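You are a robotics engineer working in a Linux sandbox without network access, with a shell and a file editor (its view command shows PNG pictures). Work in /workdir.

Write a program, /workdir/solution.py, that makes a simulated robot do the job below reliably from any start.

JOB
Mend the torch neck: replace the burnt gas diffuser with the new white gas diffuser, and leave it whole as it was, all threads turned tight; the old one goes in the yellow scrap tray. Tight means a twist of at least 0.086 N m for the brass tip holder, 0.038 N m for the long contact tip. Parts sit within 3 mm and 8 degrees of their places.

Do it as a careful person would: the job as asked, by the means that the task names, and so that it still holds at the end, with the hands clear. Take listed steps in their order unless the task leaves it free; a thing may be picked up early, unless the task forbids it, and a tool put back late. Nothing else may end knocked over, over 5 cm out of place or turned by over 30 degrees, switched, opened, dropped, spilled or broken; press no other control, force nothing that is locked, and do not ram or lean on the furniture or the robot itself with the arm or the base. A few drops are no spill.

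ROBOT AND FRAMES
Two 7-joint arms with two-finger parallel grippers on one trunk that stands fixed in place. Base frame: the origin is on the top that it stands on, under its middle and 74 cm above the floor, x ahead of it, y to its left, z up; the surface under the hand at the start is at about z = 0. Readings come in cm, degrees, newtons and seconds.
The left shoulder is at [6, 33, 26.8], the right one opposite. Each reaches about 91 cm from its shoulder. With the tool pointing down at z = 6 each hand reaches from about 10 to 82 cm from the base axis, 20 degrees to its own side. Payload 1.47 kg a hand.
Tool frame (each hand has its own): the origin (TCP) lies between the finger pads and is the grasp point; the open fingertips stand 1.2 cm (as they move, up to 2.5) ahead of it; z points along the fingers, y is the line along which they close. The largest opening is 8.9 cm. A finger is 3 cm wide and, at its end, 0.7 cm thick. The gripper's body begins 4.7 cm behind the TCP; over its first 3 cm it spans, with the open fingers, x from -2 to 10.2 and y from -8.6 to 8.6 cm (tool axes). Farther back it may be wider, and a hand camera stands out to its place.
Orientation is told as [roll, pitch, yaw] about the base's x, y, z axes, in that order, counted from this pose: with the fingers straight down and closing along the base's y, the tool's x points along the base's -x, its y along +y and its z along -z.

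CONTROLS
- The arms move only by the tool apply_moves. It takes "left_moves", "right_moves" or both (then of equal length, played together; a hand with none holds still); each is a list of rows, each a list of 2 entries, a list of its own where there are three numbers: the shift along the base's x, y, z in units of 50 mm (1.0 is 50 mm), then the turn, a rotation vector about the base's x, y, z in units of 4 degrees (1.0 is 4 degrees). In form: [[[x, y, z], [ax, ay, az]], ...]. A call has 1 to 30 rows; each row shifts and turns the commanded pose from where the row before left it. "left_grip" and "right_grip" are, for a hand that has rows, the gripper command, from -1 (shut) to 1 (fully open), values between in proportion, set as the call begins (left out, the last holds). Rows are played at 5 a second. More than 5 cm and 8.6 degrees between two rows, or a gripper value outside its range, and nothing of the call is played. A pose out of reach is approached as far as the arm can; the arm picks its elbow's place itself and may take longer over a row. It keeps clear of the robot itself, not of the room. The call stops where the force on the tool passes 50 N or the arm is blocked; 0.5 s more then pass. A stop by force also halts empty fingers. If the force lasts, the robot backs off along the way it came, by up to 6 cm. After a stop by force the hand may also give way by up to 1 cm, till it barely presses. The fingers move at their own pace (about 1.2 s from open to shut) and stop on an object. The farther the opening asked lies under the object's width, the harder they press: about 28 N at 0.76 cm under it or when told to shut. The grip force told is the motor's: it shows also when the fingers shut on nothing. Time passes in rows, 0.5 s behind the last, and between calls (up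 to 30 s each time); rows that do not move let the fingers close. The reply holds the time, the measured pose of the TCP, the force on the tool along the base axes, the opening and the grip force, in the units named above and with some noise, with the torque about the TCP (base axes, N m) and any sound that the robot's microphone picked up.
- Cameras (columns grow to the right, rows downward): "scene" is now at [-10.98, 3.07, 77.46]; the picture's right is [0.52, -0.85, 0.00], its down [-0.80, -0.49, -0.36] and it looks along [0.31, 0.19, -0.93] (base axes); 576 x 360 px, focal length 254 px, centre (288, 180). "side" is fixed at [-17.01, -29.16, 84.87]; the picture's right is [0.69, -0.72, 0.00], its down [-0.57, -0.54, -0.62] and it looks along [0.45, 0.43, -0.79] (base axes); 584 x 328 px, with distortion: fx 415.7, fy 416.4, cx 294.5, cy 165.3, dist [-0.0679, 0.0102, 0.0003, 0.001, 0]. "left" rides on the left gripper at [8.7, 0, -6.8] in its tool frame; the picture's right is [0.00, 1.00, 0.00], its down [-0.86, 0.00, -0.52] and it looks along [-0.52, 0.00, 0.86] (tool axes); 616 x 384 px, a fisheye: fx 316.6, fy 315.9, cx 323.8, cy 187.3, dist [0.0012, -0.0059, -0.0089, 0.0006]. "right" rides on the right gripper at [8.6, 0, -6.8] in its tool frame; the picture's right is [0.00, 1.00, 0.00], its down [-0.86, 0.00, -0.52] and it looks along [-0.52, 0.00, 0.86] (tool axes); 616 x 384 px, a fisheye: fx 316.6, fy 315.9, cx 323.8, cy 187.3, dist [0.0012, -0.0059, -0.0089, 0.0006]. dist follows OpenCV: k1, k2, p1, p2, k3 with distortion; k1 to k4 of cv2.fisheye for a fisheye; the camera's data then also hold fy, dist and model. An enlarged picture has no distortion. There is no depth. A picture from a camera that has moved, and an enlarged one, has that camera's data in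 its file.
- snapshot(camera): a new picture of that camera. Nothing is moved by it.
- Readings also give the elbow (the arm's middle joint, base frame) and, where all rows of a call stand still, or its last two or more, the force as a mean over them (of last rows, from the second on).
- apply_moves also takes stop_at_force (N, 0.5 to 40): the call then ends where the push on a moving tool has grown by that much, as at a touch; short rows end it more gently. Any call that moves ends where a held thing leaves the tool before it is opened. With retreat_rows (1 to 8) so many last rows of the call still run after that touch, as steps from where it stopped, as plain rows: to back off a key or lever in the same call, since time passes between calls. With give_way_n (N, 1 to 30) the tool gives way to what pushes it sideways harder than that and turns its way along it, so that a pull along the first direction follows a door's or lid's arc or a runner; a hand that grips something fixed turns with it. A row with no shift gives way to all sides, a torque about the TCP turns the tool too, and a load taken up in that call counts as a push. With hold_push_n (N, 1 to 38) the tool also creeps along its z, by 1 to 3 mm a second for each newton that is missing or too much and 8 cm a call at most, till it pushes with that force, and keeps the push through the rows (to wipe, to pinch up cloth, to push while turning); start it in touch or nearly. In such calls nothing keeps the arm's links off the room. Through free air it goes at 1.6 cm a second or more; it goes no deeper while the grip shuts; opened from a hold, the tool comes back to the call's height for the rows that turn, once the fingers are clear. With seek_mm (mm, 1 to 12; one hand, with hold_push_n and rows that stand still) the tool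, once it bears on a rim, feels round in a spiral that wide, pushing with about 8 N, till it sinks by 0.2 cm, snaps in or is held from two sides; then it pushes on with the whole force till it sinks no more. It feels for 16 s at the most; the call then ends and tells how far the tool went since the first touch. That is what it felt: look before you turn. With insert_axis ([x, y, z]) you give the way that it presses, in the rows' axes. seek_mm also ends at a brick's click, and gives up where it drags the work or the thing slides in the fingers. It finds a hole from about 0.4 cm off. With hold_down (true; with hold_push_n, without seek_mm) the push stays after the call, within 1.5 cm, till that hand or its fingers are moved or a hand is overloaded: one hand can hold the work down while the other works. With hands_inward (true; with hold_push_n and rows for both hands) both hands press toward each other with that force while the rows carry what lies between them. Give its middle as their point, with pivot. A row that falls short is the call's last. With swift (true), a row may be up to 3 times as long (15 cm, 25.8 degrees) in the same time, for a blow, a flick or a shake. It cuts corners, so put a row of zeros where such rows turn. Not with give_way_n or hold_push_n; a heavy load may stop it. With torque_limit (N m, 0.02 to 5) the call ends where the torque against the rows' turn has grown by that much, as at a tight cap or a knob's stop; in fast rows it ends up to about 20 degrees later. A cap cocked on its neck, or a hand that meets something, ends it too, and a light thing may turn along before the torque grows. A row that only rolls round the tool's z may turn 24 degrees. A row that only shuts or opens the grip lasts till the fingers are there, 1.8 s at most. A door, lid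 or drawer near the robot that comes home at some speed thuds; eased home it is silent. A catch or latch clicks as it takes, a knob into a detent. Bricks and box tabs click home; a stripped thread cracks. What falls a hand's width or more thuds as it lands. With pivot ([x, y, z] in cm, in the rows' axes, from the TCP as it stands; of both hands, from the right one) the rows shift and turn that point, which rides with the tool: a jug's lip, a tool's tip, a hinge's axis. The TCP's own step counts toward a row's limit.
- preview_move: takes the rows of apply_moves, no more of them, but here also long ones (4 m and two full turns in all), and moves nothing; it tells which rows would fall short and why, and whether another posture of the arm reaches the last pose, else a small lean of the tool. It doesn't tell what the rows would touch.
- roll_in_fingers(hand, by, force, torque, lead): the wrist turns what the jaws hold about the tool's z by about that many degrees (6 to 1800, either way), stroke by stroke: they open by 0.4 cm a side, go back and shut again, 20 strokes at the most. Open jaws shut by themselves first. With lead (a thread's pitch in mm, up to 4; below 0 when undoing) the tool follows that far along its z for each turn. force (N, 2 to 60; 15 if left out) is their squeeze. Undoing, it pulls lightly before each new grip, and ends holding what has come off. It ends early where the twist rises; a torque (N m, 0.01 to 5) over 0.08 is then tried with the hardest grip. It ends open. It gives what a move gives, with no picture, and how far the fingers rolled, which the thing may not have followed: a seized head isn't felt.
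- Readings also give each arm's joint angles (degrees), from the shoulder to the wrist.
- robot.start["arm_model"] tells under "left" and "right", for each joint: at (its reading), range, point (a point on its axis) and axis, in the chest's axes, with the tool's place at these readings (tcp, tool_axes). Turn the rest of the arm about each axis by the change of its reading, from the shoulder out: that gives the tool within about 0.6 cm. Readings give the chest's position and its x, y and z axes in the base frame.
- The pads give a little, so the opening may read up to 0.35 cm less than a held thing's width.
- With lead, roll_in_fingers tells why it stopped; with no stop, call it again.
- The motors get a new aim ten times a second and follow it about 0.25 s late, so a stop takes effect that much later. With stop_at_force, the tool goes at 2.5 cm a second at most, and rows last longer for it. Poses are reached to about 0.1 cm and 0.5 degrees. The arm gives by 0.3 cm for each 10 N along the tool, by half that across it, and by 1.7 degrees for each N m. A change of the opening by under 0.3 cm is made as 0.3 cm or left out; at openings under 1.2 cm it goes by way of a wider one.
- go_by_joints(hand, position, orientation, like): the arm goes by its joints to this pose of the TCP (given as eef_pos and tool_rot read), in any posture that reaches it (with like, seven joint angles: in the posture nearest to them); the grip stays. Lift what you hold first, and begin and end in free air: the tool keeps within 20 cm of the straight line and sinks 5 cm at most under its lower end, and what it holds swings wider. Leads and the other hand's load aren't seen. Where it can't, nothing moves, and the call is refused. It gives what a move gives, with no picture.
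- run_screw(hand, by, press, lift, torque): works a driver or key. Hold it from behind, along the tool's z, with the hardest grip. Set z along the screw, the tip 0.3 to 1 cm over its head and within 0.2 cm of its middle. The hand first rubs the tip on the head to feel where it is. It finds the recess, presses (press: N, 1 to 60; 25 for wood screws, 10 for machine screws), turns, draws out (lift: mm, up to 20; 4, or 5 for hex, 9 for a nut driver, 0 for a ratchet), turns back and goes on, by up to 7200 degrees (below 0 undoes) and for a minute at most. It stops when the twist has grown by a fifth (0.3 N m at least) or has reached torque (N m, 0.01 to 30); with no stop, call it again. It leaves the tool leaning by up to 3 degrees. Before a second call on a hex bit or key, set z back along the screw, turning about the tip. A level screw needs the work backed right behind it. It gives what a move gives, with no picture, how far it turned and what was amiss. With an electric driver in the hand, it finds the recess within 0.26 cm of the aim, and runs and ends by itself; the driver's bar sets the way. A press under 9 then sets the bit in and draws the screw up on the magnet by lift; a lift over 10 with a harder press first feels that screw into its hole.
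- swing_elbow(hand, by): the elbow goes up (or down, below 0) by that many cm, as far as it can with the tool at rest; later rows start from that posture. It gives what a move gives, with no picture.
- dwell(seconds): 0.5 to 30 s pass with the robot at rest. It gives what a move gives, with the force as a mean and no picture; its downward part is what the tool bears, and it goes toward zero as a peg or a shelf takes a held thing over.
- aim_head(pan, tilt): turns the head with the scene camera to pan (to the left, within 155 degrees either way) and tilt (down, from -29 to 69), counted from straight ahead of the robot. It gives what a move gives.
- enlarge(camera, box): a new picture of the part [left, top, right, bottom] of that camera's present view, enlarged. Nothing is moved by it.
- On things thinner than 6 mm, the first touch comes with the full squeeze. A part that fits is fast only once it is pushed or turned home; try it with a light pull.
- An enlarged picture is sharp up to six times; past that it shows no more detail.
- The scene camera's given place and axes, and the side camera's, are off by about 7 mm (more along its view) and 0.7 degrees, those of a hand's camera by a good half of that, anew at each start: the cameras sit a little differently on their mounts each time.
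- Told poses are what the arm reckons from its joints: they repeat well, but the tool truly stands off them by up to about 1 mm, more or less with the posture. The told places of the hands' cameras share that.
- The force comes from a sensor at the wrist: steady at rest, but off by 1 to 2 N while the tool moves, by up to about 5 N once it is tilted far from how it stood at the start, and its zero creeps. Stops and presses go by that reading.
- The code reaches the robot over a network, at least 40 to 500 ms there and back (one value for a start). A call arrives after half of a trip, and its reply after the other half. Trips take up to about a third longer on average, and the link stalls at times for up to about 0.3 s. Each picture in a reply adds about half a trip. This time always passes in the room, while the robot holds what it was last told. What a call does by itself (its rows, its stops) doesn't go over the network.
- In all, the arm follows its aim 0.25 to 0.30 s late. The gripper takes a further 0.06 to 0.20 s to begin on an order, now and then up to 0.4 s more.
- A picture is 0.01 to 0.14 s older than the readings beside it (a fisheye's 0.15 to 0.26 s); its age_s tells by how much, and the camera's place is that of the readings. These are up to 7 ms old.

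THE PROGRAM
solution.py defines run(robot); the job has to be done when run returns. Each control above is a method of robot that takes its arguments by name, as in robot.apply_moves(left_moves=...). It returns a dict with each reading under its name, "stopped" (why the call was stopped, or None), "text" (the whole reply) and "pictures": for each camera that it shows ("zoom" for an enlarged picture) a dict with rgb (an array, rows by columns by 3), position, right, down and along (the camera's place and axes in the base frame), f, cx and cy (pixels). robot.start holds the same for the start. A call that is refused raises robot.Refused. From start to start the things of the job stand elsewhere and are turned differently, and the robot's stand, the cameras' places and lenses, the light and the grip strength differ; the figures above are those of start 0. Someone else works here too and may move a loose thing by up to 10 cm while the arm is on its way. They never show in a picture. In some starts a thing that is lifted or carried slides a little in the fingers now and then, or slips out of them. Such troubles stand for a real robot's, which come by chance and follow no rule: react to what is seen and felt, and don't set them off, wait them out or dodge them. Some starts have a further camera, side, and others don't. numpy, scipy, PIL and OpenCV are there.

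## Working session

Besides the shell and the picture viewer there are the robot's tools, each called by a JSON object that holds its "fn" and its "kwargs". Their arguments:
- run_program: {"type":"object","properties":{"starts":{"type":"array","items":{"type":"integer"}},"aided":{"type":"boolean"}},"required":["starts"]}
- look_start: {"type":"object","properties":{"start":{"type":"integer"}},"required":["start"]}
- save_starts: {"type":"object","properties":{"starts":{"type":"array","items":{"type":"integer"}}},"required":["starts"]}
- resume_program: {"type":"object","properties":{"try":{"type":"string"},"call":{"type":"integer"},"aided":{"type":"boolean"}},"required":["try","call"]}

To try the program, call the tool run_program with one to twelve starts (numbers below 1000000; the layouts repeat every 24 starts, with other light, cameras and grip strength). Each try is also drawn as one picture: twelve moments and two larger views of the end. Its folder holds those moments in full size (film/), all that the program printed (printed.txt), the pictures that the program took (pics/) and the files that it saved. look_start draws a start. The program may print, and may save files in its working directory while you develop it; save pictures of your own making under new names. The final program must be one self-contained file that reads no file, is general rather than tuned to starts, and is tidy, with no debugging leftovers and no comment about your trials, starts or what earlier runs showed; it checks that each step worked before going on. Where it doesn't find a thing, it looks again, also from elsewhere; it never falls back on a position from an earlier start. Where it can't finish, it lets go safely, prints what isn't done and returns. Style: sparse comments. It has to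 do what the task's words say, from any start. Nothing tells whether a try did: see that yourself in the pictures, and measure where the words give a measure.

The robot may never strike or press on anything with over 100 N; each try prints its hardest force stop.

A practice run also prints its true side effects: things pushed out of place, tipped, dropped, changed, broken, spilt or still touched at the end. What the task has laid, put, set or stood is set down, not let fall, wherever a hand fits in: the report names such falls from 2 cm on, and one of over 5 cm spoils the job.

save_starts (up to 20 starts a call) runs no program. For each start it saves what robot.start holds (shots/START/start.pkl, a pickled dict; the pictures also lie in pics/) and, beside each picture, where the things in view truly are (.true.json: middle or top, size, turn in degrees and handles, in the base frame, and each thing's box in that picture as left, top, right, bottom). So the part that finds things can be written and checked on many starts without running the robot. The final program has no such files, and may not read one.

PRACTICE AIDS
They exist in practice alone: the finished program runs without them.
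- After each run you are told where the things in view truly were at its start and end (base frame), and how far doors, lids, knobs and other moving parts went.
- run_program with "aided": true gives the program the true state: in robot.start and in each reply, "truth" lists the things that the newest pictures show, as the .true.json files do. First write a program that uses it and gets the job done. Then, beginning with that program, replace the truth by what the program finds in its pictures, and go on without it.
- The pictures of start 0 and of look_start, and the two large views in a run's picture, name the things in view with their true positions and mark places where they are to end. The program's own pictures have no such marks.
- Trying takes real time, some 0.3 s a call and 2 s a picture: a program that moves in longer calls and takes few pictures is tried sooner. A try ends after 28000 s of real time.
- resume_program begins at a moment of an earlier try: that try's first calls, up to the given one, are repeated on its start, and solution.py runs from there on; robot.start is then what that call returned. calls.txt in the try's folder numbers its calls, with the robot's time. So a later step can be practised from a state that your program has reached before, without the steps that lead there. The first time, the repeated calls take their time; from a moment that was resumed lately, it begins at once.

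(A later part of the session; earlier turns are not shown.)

View /workdir/v/a.png

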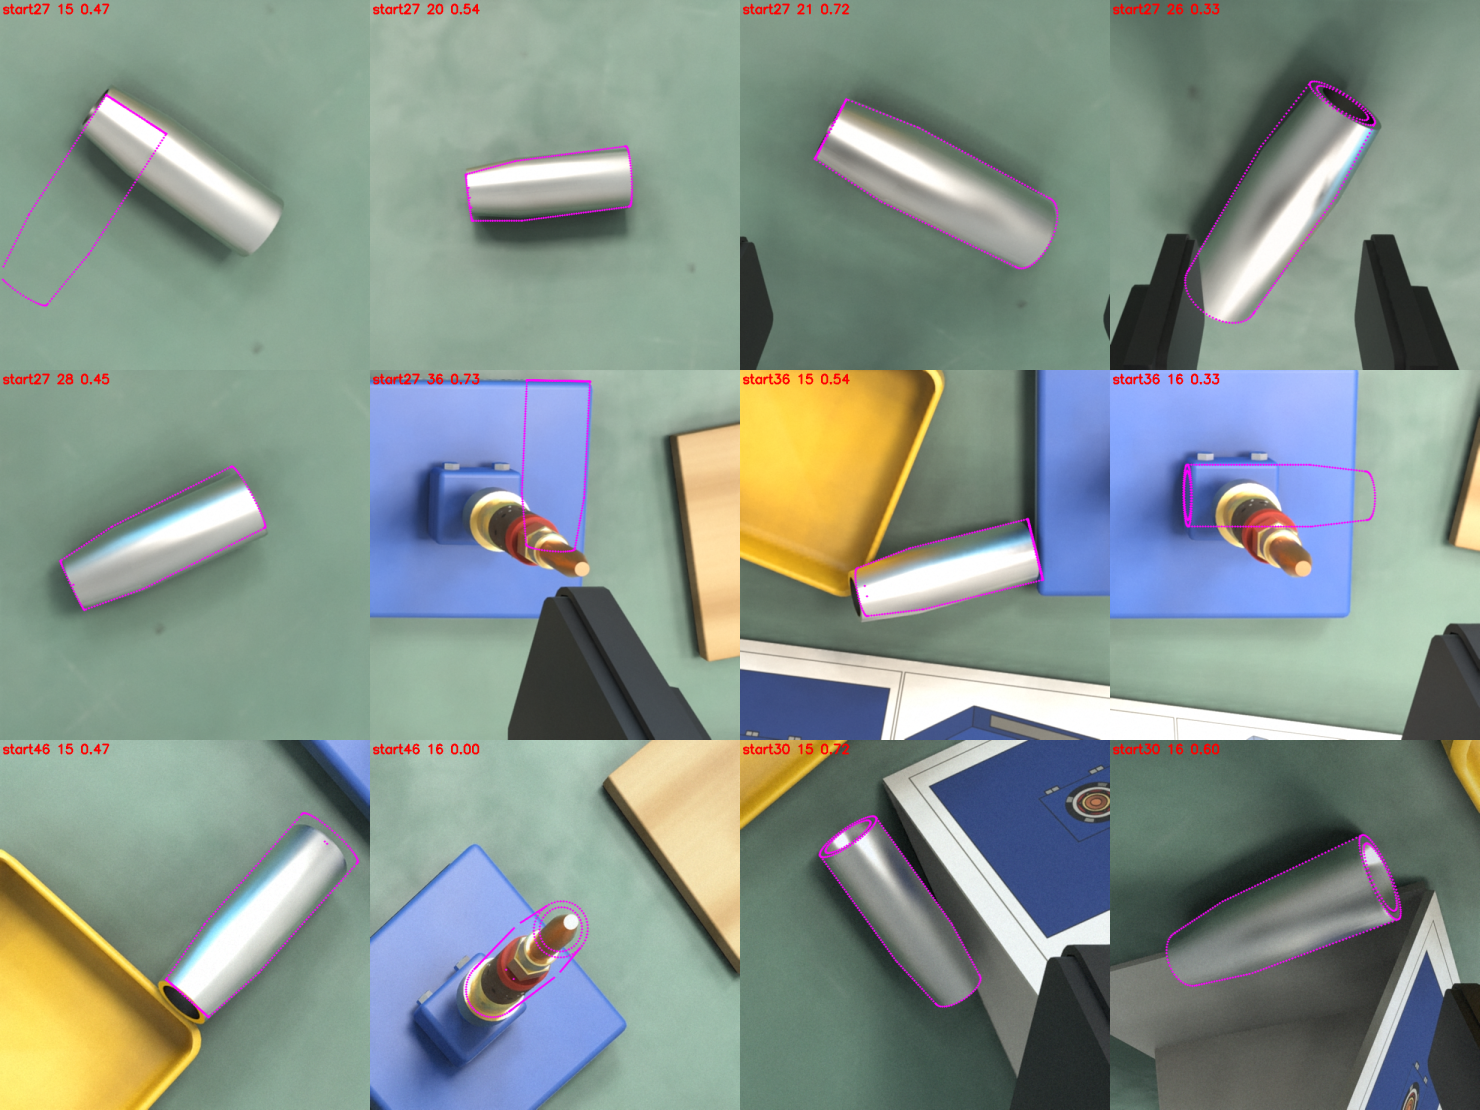

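```bash
cd /workdir && ls && ls dev && wc -l dev/s*.py && cat dev/s1_vision.py
```

```text
__pycache__
build.py
dev
lg.sh
mont.py
pics
runs
shots
solution.py
st.py
start0
summ.py
v
dbg.py
dump.py
e1.py
e10.py
e11.py
e12.py
e2.py
e3.py
e4.py
e5.py
e6.py
e7.py
e8.py
e9.py
ed.py
fix.pkl
harness.py
ik.py
ld.py
lib.py
s1_vision.py
s2_room.py
s3_hand.py
s4_job.py
t1.py
t2.py
t3.py
t4.py
t5.py
t6.py
t7.py
t8.py
v0.py
x1.py
  284 dev/s1_vision.py
  154 dev/s2_room.py
  126 dev/s3_hand.py
  760 dev/s4_job.py
 1324 total
"""Replace the burnt gas diffuser of a torch neck. Lengths in cm, angles in degrees."""
import re
from collections import namedtuple
from contextlib import suppress

import cv2
import numpy as np
from scipy.optimize import least_squares
from scipy.spatial.transform import Rotation as Rot

UP = np.array([0.0, 0.0, 1.0])

# A round part's place: the middle of its lower end, and the way to its upper end.
Pose = namedtuple("Pose", "foot axis")


class Failure(Exception):
    """The job cannot go on."""


class Setback(Exception):
    """A step went amiss; the part has to be looked for and taken anew."""


def unit(v):
    v = np.asarray(v, float)
    return v / np.linalg.norm(v, axis=-1, keepdims=True)


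def heading(angle):
    return np.array([np.cos(np.radians(angle)), np.sin(np.radians(angle)), 0.0])


def bearing(v):
    return np.degrees(np.arctan2(v[1], v[0]))


def apart(a, b):
    return np.linalg.norm(np.asarray(a)[..., :2] - np.asarray(b)[..., :2], axis=-1)


class Shape:
    """A body of revolution. wall, bore and rims (its sharp edges) are (radius, height) pairs."""

    def __init__(self, wall, rims, bore=((-1, 0), (-1, 1)), blank=(0, 0)):
        self.wall, self.bore = np.array(wall, float), np.array(bore, float)
        self.rims, self.blank = rims, blank
        self.radius, self.length = self.wall.max(0)

    def width(self, height):
        return 2 * np.interp(height, self.wall[:, 1], self.wall[:, 0])

    def bounds(self, pose, margin=0.0):
        ends = np.array([pose.foot, pose.foot + pose.axis * self.length])
        return (ends[:, None] + np.r_[np.eye(3), -np.eye(3)] * (self.radius + margin)).reshape(-1, 3)

    def middle(self, pose):
        return pose.foot + pose.axis * self.length / 2

    def at(self, middle, axis):
        return Pose(middle - axis * self.length / 2, axis)

    def outline(self, pose, eye, step=0.12):
        """Points and tangents of the edges that are seen from eye."""
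        gap = eye - pose.foot
        high = gap @ pose.axis
        out = gap - high * pose.axis
        far = np.linalg.norm(out)
        frame = np.array([out / far, np.cross(pose.axis, out / far), pose.axis])
        points, tangents = [], []
        for r, h in self.rims:
            t = np.linspace(0, 2 * np.pi, max(12, int(2 * np.pi * r / step)), endpoint=False)
            points.append(np.c_[r * np.cos(t), r * np.sin(t), h + 0 * t])
            tangents.append(np.c_[-np.sin(t), np.cos(t), 0 * t])
        for (r0, h0), (r1, h1) in zip(self.wall, self.wall[1:]):
            if h1 - h0 < 0.2 or self.blank[0] < (h0 + h1) / 2 < self.blank[1]:
                continue
            slope = (r1 - r0) / (h1 - h0)
            c = (r0 + slope * (high - h0)) / far
            if abs(c) < 0.9:
                h = np.arange(h0 + step / 2, h1, step)
                r = r0 + slope * (h - h0)
                for s in (np.sqrt(1 - c * c), -np.sqrt(1 - c * c)):
                    points.append(np.c_[r * c, r * s, h])
                    tangents.append(np.tile([slope * c, slope * s, 1], (len(h), 1)))
        points, tangents = np.vstack(points), np.vstack(tangents)
        sight = unit(np.array([far, 0, high]) - points)
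        q = points[:, None] + np.geomspace(0.05, self.length + 2, 40)[:, None] * sight[:, None]
        r, h = np.hypot(q[..., 0], q[..., 1]), q[..., 2]
        solid = ((h > 0.01) & (h < self.length - 0.01)
                 & (r < np.interp(h, self.wall[:, 1], self.wall[:, 0]) - 0.01)
                 & (r > np.interp(h, self.bore[:, 1], self.bore[:, 0]) + 0.01))
        seen = ~solid.any(1)
        return pose.foot + points[seen] @ frame, tangents[seen] @ frame


class Part(Shape):
    """seat: its foot's height on the neck. The others are measured from its foot: where the
    fingertips go when it stands (pinch), where it is taken when it lies (hold) and to be stood up (turn).
    """

    def __init__(self, name, seat, pinch, hold, turn, reversible=False, **shape):
        super().__init__(**shape)
        self.name, self.seat, self.reversible = name, seat, reversible
        self.pinch, self.hold, self.turn = pinch, hold, turn


def sleeve(length):
    wall = [(0.925, 0), (0.975, 0.05), (0.975, length - 0.05), (0.925, length)]
    return dict(wall=wall, bore=[(0.53, 0), (0.53, length)], rims=wall + [(0.53, 0.05), (0.53, length - 0.05)],
                reversible=True)


NOZZLE = Part("nozzle", 6.5, pinch=3.4, hold=3.5, turn=3.9,
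              wall=[(1.38, 0), (1.38, 5.47), (1.08, 8)], bore=[(1.1, 0), (1.1, 5.47), (0.85, 8)],
              rims=[(1.38, 0), (1.1, 0), (1.08, 8), (0.85, 8)])
HOLDER = Part("tip holder", 10.3, pinch=0.2, hold=0.8, turn=2.8, blank=(0, 0.95),
              wall=[(0.78, 0), (0.78, 0.95), (0.68, 0.96), (0.68, 1.525), (0.625, 1.58), (0.495, 1.59),
                    (0.495, 3.245), (0.25, 4)],
              rims=[(0.68, 1.525), (0.625, 1.58), (0.25, 4)])
WASHER = Part("washer", 9.7, pinch=0.12, hold=0.3, turn=0.9, **sleeve(0.6))
OLD = Part("burnt diffuser", 7.7, pinch=0.5, hold=1.0, turn=1.95, **sleeve(2.0))
NEW = Part("new diffuser", 7.7, pinch=0.5, hold=1.0, turn=1.95, **sleeve(2.0))
MOUTH = Shape([(1.08, 0), (1.08, 0.05)], [(1.08, 0.05), (0.85, 0.05)], bore=[(0.85, 0), (0.85, 0.05)])
STUD_TOP = 11.1
NECK = Shape([(1.35, 5.5), (1.35, 6.5), (1.05, 6.51), (1.05, 7.6), (0.48, 7.61), (0.48, 10.2), (0.3, STUD_TOP)],
             [(1.35, 6.5), (0.3, STUD_TOP)], blank=(7.6, STUD_TOP))


class View:
    """A picture with its camera. mount corrects the camera's told place and axes."""

    def __init__(self, picture, mount):
        self.picture, self.rgb = picture, picture["rgb"]
        self.size = np.array(self.rgb.shape[1::-1])
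        self.focal = np.array([picture["f"], picture.get("fy", picture["f"])])
        self.centre = np.array([picture["cx"], picture["cy"]])
        self.bend = picture["dist"] if picture.get("model") == "fisheye" else None
        u, _, vt = np.linalg.svd(np.array([picture[k] for k in ("right", "down", "along")], float))
        self.told_axes = u @ vt
        self.remount(mount)
        self.tone = cv2.GaussianBlur(np.sqrt(self.rgb.astype(np.float32) + 8) * 16, (0, 0), 1.2)
        self.grain = float(np.median(np.linalg.norm(np.diff(self.tone[::4], axis=1), axis=2)))

    def remount(self, mount):
        self.origin = self.picture["position"] + mount[:3] @ self.told_axes
        self.axes = Rot.from_rotvec(mount[3:]).as_matrix() @ self.told_axes

    def _bent(self, angle):
        return angle * (1 + sum(k * angle ** (2 * i + 2) for i, k in enumerate(self.bend)))

    def project(self, points):
        q = (np.asarray(points, float) - self.origin) @ self.axes.T
        if self.bend is None:
            return self.centre + self.focal * q[..., :2] / np.maximum(q[..., 2:], 1e-3)
        r = np.linalg.norm(q[..., :2], axis=-1, keepdims=True) + 1e-9
        return self.centre + self.focal * q[..., :2] / r * self._bent(np.minimum(np.arctan2(r, q[..., 2:]), 1.3))

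    def on_level(self, pixels, z):
        q = (np.asarray(pixels, float) - self.centre) / self.focal
        if self.bend is not None:
            r = np.linalg.norm(q, axis=-1, keepdims=True) + 1e-9
            angle = r
            for _ in range(6):
                angle = np.minimum(angle + r - self._bent(angle), 1.3)
            q = q / r * np.tan(angle)
        ray = np.concatenate([q, np.ones_like(q[..., :1])], -1) @ self.axes
        return self.origin + ray * (z - self.origin[2]) / ray[..., 2:]

    def shows(self, pixels, margin=3):
        return ((pixels > margin) & (pixels < self.size - margin)).all(-1)

    def scale(self, point):
        """Pixels to a centimetre at that point."""
        return self.focal[0] / ((point - self.origin) @ self.axes[2])

    def tints(self):
        """Red and blue against green, and brightness: logarithms, counted from the mat's."""
        light = np.log(cv2.GaussianBlur(self.rgb.astype(np.float32), (0, 0), 1) + 4)
        tint = light[..., [0, 2, 1]] - light[..., 1:2] * np.float32([1, 1, 0])
        green = (tint[..., 0] < -0.08) & (tint[..., 0] > -0.6) & (tint[..., 1] < -0.02)
        return tint - np.median(tint[green], 0) if green.any() else tint

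    def sample(self, image, pixels):
        pixels = pixels.astype(np.float32)
        return cv2.remap(image, pixels[..., 0], pixels[..., 1], cv2.INTER_LINEAR, borderMode=cv2.BORDER_REPLICATE)

    def trace(self, shape, pose, step=0.12, keep=None):
        """The shape's edges here: points, their pixels and the normals in the picture."""
        points, tangents = shape.outline(pose, self.origin, step)
        pixels = self.project(points)
        along = unit(self.project(points + 0.01 * tangents) - pixels + 1e-9)
        use = self.shows(pixels) & (True if keep is None else keep(points))
        return points[use], pixels[use], along[use, ::-1] * [1, -1]

    def nearest_edges(self, pixels, normals, reach):
        """How far along each normal an edge lies, and how clear it is (0 to 1)."""
        steps = np.arange(-np.ceil(2 * reach) - 2, np.ceil(2 * reach) + 3)
        line = pixels[:, None] + steps[:, None] * normals[:, None]
        side = 1.5 * normals[:, None, ::-1] * [1, -1]
        tone = sum(self.sample(self.tone, line + k * side) for k in (-1, 0, 1)) / 3
        slope = np.linalg.norm(np.gradient(tone, axis=1), axis=2)
        before, here, after = slope[:, :-2], slope[:, 1:-1], slope[:, 2:]
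        clear = np.clip(here / (4 * self.grain + 0.8) - 0.5, 0, 1) * (here > before) * (here >= after)
        best = (clear * here ** 0.3 * np.exp(-0.5 * (steps[1:-1] / reach) ** 2)).argmax(1)
        a, b, c, clear = (m[np.arange(len(best)), best] for m in (before, here, after, clear))
        return steps[1:-1][best] + np.clip(0.5 * (a - c) / (a - 2 * b + c - 1e-9), -0.5, 0.5), clear


def refine(views, shape, pose, slack, frame=np.eye(3), keep=None, rough=0.12):
    """Fit a pose to the edges in the views; gives it with the share of its outline that is found.

    slack is how far the pose may be off along (cm) and about (degrees) the columns of frame.
    """
    free = np.kron(np.eye(2), frame) * np.r_[slack[:3], np.radians(slack[3:])]
    spent = np.zeros(6)
    for width in list(np.geomspace(rough, 0.02, 7)) + [0.015, 0.015]:
        middle, rows, gaps, hits = shape.middle(pose), [np.eye(6)], [-spent], []
        for view in views:
            points, pixels, normals = view.trace(shape, pose, keep=keep)
            if len(points) < 12:
                return pose, 0.0
            scale = view.scale(middle)
            reach = max(1.5, width * scale)
            gap, clear = view.nearest_edges(pixels, normals, reach)
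            grad = np.stack([((view.project(points + 1e-3 * e) - pixels) * normals).sum(1) / 1e-3
                             for e in np.eye(3)], 1)
            weight = np.sqrt(clear / (1 + (gap / (0.7 * reach)) ** 2) ** 2) / (2 * reach)
            rows.append(np.c_[grad, np.cross(points - middle, grad)] @ free * weight[:, None])
            gaps.append(gap * weight)
            hits.append(clear * (np.abs(gap) < max(1.2, 0.02 * scale)))
        change = np.linalg.lstsq(np.vstack(rows), np.concatenate(gaps), rcond=None)[0]
        spent += change
        move = free @ change
        pose = shape.at(middle + move[:3], Rot.from_rotvec(move[3:]).apply(pose.axis))
    return pose, float(np.concatenate(hits).mean())


def slide(view, shape, poses, reach, keep=None):
    """Shift each pose sideways by up to reach to where its outline suits best; best first."""
    shrink = min(1.0, 22 / view.scale(shape.middle(poses[0])))
    small = cv2.resize(view.tone, None, fx=shrink, fy=shrink, interpolation=cv2.INTER_AREA)
    dx, dy = (cv2.Sobel(small, cv2.CV_32F, i, 1 - i, scale=1 / 8) for i in (1, 0))
    xx, xy, yy = (dx * dx).sum(2), (dx * dy).sum(2), (dy * dy).sum(2)
    strength, heading = np.sqrt(xx + yy), 0.5 * np.arctan2(2 * xy, xx - yy)
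    strength = strength / (strength + 5 + 3 * view.grain)
    span = int(reach * shrink * view.scale(shape.middle(poses[0]))) + 1
    fields = [np.pad(cv2.GaussianBlur(strength * (np.cos(heading - k * np.pi / 12) ** 8 - 0.2), (0, 0), 0.8), span + 1)
              for k in range(12)]
    found = []
    for pose in poses:
        _, pixels, normals = view.trace(shape, pose, 0.2, keep)
        if len(pixels) < 12:
            continue
        bins = np.round(np.arctan2(normals[:, 1], normals[:, 0]) * 12 / np.pi).astype(int) % 12
        corners = np.round((pixels + 0.5) * shrink + 0.5).astype(int)
        score = sum(fields[k][v:v + 2 * span + 1, u:u + 2 * span + 1] for k, (u, v) in zip(bins, corners))
        v, u = np.unravel_index(score.argmax(), score.shape)
        middle = shape.middle(pose)
        there = view.on_level(view.project(middle) + (np.array([u, v]) - span) / shrink, middle[2])
        found.append((score[v, u] / len(pixels) ** 0.8, shape.at(there, pose.axis)))
    return [pose for _, pose in sorted(found, key=lambda item: -item[0])]


def right_colour(view, part, pose):
    """Tells the washer and the two diffusers from each other and from other round things."""
    if part not in (WASHER, OLD, NEW):
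        return True
    sight = unit(view.origin - part.middle(pose))
    axis = pose.axis * np.sign(sight @ pose.axis)
    out = unit(sight - axis * (sight @ axis))
    t = np.linspace(-0.8, 0.8, 15)[:, None]
    arc = np.cos(t) * out + np.sin(t) * np.cross(axis, out)
    if sight @ axis > 0.4:
        spots = 0.76 * arc + axis * part.length / 2
    else:
        spots = part.radius * arc + axis * part.length / 4
    red, green, blue = np.median(view.sample(view.rgb, view.project(part.middle(pose) + spots)[None])[0], 0) + 4
    note("   colour", part.name, red, green, blue)  # dbg
    if part is WASHER:
        return red > 1.5 * green and green < 1.5 * blue
    if part is NEW:
        return red < 1.3 * blue and blue < 1.2 * red and green > 105
    return blue < red < 1.5 * green and green < min(170, 1.35 * blue)
```

```bash
cd /workdir && cat dev/s2_room.py dev/s3_hand.py
```

```text
CELL = 0.25
CORNER = np.array([-15.0, -105.0])
GRID = np.dstack(np.meshgrid(np.arange(CORNER[0], 90, CELL), np.arange(CORNER[1], 65, CELL), 0, indexing="ij"))
WALL = 99.0


class Slab:
    """A square thing on the mat, told by its tint."""

    def __init__(self, name, side, height, tint, spread):
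        self.name, self.side, self.height, self.tint, self.spread = name, side, height, tint, spread
        self.centre = self.turn = None

    def inset(self, points):
        """How far inside its outline the points are."""
        gap = points - self.centre
        return self.side / 2 - np.maximum(abs(gap @ heading(self.turn)), abs(gap @ heading(self.turn + 90)))

    def locate(self, views):
        fits = []
        for view in views:
            tint = view.tints()
            mask = (abs(tint[..., :2] - self.tint) < self.spread).all(2).astype(np.uint8)
            mask = cv2.morphologyEx(mask, cv2.MORPH_OPEN, np.ones((3, 3)))
            for contour in cv2.findContours(mask, cv2.RETR_EXTERNAL, cv2.CHAIN_APPROX_NONE)[0]:
                edge = view.on_level(contour[:, 0], 0)
                area = cv2.contourArea(cv2.convexHull(edge[:, :2].astype(np.float32)))
                if not 0.8 < area / self.side ** 2 < 1.6 or not view.shows(contour[:, 0]).all():
                    continue
                beside = view.project(edge + 1.5 * unit(edge - edge.mean(0)))
                if is_mat(view.sample(tint, beside[None])).mean() > 0.55:
                    fits.append(self._fit(view.origin, edge))
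        fits = sorted((fit for fit in fits if fit.cost < 4), key=lambda fit: fit.cost)
        note("slab", self.name, [(f.x, round(f.cost, 2)) for f in fits])  # dbg
        if fits:
            self.centre, self.turn = np.r_[fits[0].x[:2], 0], fits[0].x[2]
        return bool(fits)

    def _fit(self, eye, edge):
        ways = np.array([heading(a) for a in range(0, 360, 10)])
        extent = (edge @ ways.T).max(0)

        def misfit(x):
            low = np.array([np.r_[x[:2], 0] + 0.69 * self.side * heading(x[2] + a) for a in range(45, 360, 90)])
            high = eye + (low + self.height * UP - eye) * eye[2] / (eye[2] - self.height)
            return (np.r_[low, high] @ ways.T).max(0) - extent

        centre, _, turn = cv2.minAreaRect(edge[:, :2].astype(np.float32))
        return least_squares(misfit, [*centre, turn], loss="cauchy", f_scale=0.4)


def is_mat(tint):
    return (abs(tint[..., 0]) < 0.09) & (abs(tint[..., 1]) < 0.06) & (tint[..., 2] > -0.9)


def disc(radius):
    return cv2.getStructuringElement(cv2.MORPH_ELLIPSE, (2 * round(radius / CELL) + 1,) * 2)


def height_at(relief, points):
    i, j = np.moveaxis(np.round((points[..., :2] - CORNER) / CELL).astype(int), -1, 0)
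    return relief[np.clip(i, 0, relief.shape[0] - 1), np.clip(j, 0, relief.shape[1] - 1)]


class Room:
    """What stands on the mat, as a map of heights."""

    def __init__(self):
        self.plate = Slab("blue stand", 12, 1.5, (-0.15, 0.65), (0.3, 0.35))
        self.board = Slab("spares board", 12, 0.9, (0.37, -0.23), (0.11, 0.14))
        self.tray = Slab("yellow tray", 11, 2.8, (0.45, -1.2), (0.16, 0.7))
        self.slabs = (self.plate, self.board, self.tray)
        self.surroundings = None

    def survey(self, views):
        """True if the stand, the board and the tray are all in the views."""
        if not all([slab.locate(views) for slab in self.slabs]):
            return False
        mat, paper = np.zeros((2,) + GRID.shape[:2], bool)
        for view in views:
            pixels = view.project(GRID)
            tint, shown = view.sample(view.tints(), pixels), view.shows(pixels)
            mat |= shown & is_mat(tint)
            if abs(view.origin[1] - self.plate.centre[1]) < 25:
                paper |= shown & (abs(tint - (0.19, 0.08, 0.6)) < (0.07, 0.07, 0.6)).all(2)
        for slab in self.slabs:
            mat |= slab.inset(GRID) > -1.5
        mat = cv2.morphologyEx(mat.astype(np.uint8), cv2.MORPH_OPEN, disc(0.75))
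        mat = largest_patch(cv2.morphologyEx(mat, cv2.MORPH_CLOSE, disc(0.75)))
        table = cv2.fillConvexPoly(np.zeros_like(mat), cv2.convexHull(cv2.findNonZero(mat)), 1)
        self.surroundings = np.where(table, np.where(mat, 0, 8), WALL).astype(np.float32)
        ahead = (GRID[..., 0] > self.plate.centre[0]) & (apart(GRID, self.plate.centre) < 45)
        paper = cv2.morphologyEx((paper & ahead).astype(np.uint8), cv2.MORPH_OPEN, disc(0.25))
        if paper.sum() * CELL ** 2 > 100:
            self._add_leaflet(GRID[largest_patch(paper) > 0])
        return True

    def _add_leaflet(self, points):
        """The leaflet leans back from the longest straight edge that it turns to the stand."""
        def foot(angle):
            depth = points @ heading(angle)
            return points[depth < depth.min() + 0.8]

        angle = max(np.arange(-40, 40.1, 0.5), key=lambda a: len(foot(a)))
        back, along = heading(angle), heading(angle + 90)
        depth, across = GRID @ back - (points @ back).min(), GRID @ along
        ends = foot(angle) @ along
        hidden = max(0, 42 - np.ptp(ends)) + 0.5
        note("leaflet", angle, (points @ back).min(), ends.min(), ends.max())  # dbg
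        under = (depth > -0.3) & (depth < 22) & (across > ends.min() - hidden) & (across < ends.max() + hidden)
        self.surroundings[under] = np.clip(1 + 1.8 * depth[under], 0, 27)

    def level(self, point):
        """The height of what a part would rest on there."""
        for slab, level in zip(self.slabs, (self.plate.height, self.board.height, 0.4)):
            if slab.inset(point) > 0:
                return level
        return 0.0

    def relief(self, places):
        relief = self.surroundings.copy()
        tray, plate = self.tray.inset(GRID), self.plate.inset(GRID)
        raised = [(tray > 0, 0.4), ((tray > 0) & (tray < 0.5), self.tray.height),
                  (self.board.inset(GRID) > 0, self.board.height), (apart(GRID, self.board.centre) < 0.5, 1.7),
                  (plate > 0, self.plate.height), (plate > 3.6, 3.7), (apart(GRID, self.plate.centre) < 1.4, STUD_TOP)]
        for part, pose in places.items():
            top = pose.foot + part.length * pose.axis
            run = (top - pose.foot) * (1, 1, 0)
            share = np.clip((GRID - pose.foot) @ run / (run @ run + 1e-6), 0, 1)
            raised.append((apart(GRID, pose.foot + share[..., None] * run) < part.radius,
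                           max(top[2], pose.foot[2]) + part.radius * np.hypot(*pose.axis[:2])))
        for where, height in raised:
            relief[where] = np.maximum(relief[where], height)
        return relief


def largest_patch(mask):
    _, labels, stats, _ = cv2.connectedComponentsWithStats(mask)
    return (labels == 1 + stats[1:, cv2.CC_STAT_AREA].argmax()).astype(np.uint8)


def changes(before, after):
    """Pixels of the small things that a view shows and an earlier one from the same place doesn't."""
    pixels = np.dstack(np.meshgrid(*map(np.arange, after.size)))
    was = before.sample(before.tints(), before.project(after.on_level(pixels, 0.5)))
    now, near = after.tints(), np.ones((3, 3))
    shade = cv2.blur(now - was, (41, 41))[..., 2:] * np.float32([0, 0, 1])
    excess = np.maximum(now - shade - cv2.dilate(was, near), cv2.erode(was, near) - now + shade)
    mask = (excess > (0.08, 0.08, 0.22)).any(2).astype(np.uint8)
    mask = cv2.morphologyEx(mask, cv2.MORPH_CLOSE, np.ones((5, 5)))
    _, _, stats, centres = cv2.connectedComponentsWithStats(cv2.morphologyEx(mask, cv2.MORPH_OPEN, near))
    return centres[1:][(stats[1:, cv2.CC_STAT_AREA] > 20) & (stats[1:, 2:4].max(1) < 130)]


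FULL_OPENING = 8.9
STILL = [[0, 0, 0], [0, 0, 0]]


def rotation(angles):
    return Rot.from_euler("xyz", angles, degrees=True).as_matrix() @ np.diag([-1.0, 1.0, -1.0])


def fingertip(opening):
    """How far the fingertips stand ahead of the TCP."""
    return np.interp(opening, [0, 1.4, 2, 2.8, 3.5, 4.5, 6, 8.9], [2.44, 2.54, 2.55, 2.52, 2.47, 2.37, 2.11, 1.25])


def lattice(xs, ys, zs):
    return np.stack(np.meshgrid(xs, ys, zs), -1).reshape(-1, 3)


def hull(opening, shut_to):
    """Points on the fingers, the gripper, its camera and the wrist, in the tool frame."""
    half, tip = opening / 2, fingertip(shut_to)
    sides = np.array([[-1], [1]])
    ring = np.array([heading(a) for a in range(0, 360, 20)])
    return np.vstack([
        lattice(np.linspace(-1.45, 1.45, 7), sides * (half + np.array([0, 0.35, 0.7])), np.arange(tip, -1, -0.7)),
        lattice(np.linspace(-1.3, 1.3, 4), sides * (half + np.array([0.7, 1.3])), [tip - 1.5, -1]),
        lattice([-1.2, 0, 1.2], sides * (half + np.array([1, 1.7, 2.4])), [tip - 3.5, -3]),
        lattice([-2, 0, 2], np.linspace(-1, 1, 11) * max(5.5, half + 4.2), [-4.7]),
        lattice([-3, 3], np.linspace(-5.5, 5.5, 8), [-8, -11, -14]),
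        lattice([4, 6, 8, 10.2], [-2, 0, 2], [-4.7, -7, -9]),
        *[radius * ring - depth * UP for radius, depth in ((5, 17), (6, 21), (10, 25), (10, 30))]])


class Hand:
    def __init__(self, robot, side):
        self.robot, self.side, self.reading = robot, side, robot.start
        self.base = np.add(robot.start["chest position"], robot.start["arm_model"][side]["point"][0])

    def read(self, name):
        return np.array(self.reading[f"{self.side}_{name}"], float)

    @property
    def pos(self):
        return self.read("eef_pos")

    @property
    def rot(self):
        return rotation(self.read("tool_rot"))

    @property
    def opening(self):
        return float(self.read("grip_width"))

    @property
    def twist(self):
        return self.read("joint angles")[6]

    @property
    def angles(self):
        """Roll, pitch and yaw, with the yaw counted on through whole turns as the wrist is wound."""
        angles = self.read("tool_rot")
        angles[2] += 360 * np.round((self.yaw_at(self.pos, self.twist) - angles[2]) / 360)
        return angles

    def yaw_at(self, point, twist):
        """The tool's yaw over that point with the last joint at about that angle."""
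        return bearing(point - self.base) + (180 + twist) * (1 if self.side == "left" else -1)

    def call(self, control, **arguments):
        self.reading = getattr(self.robot, control)(**arguments)
        return self.reading["stopped"] or ""

    def play(self, rows, **options):
        for i in range(0, len(rows), 30):
            stopped = self.call("apply_moves", **{f"{self.side}_moves": rows[i:i + 30]}, **options)
            if stopped:
                return stopped
        return ""

    def rows(self, way, step, turn):
        pos, angles, rows = self.pos, self.angles, []
        for to, to_angles in way:
            count = max(1, int(np.ceil(max(np.linalg.norm(to - pos) / step, np.linalg.norm(to_angles - angles) / turn))))
            frames = [rotation(a) for a in np.linspace(angles, to_angles, count + 1)]
            for before, after in zip(frames, frames[1:]):
                spin = Rot.from_matrix(after @ before.T).as_rotvec(degrees=True)
                rows.append([((to - pos) / count / 5).tolist(), (spin / 4).tolist()])
            pos, angles = to, to_angles
        return rows

    def reaches(self, way):
        way = way[::-1][::len(way) // 24 + 1][::-1]
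        text = self.robot.preview_move(**{f"{self.side}_moves": self.rows(way, 400, 170)})["text"]
        return "fall short" not in text

    def follow(self, way, step=3.0, **options):
        return self.play(self.rows(way, step, 8) + [STILL], **options)

    def shift(self, by, step=3.0, **options):
        count = max(1, int(np.ceil(np.linalg.norm(by) / step)))
        return self.play([[(np.asarray(by) / count / 5).tolist(), [0, 0, 0]]] * count + [STILL], **options)

    def is_at(self, pos, angles, within):
        lean = Rot.from_matrix(self.rot @ rotation(angles).T).magnitude()
        return np.linalg.norm(self.pos - pos) < within and lean < 0.15 * within

    def settle(self, pos, angles):
        for _ in range(4):
            if self.is_at(pos, angles, 0.03) or self.follow([(pos, angles)], step=1.0):
                break
        return self.is_at(pos, angles, 0.15)

    def grip(self, opening):
        command = float(np.clip(2 * opening / FULL_OPENING - 1, -1, 1))
        return self.play([STILL], **{f"{self.side}_grip": command})

    def raise_elbow(self):
        return self.call("swing_elbow", hand=self.side, by=30)

    def hides(self, points, eye):
        """Which points lie behind the fingers as seen from eye."""
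        p, e = (points - self.pos) @ self.rot, (eye - self.pos) @ self.rot
        enter = np.maximum(0, np.maximum((-1.5 - p[:, 0]) / (e[0] - p[:, 0]), (p[:, 2] - 2.55) / (p[:, 2] - e[2])))
        leave = (1.5 - p[:, 0]) / (e[0] - p[:, 0])
        return (enter < leave) & (abs(p[:, 1]) * (1 - enter) > self.opening / 2 - 0.05)
```

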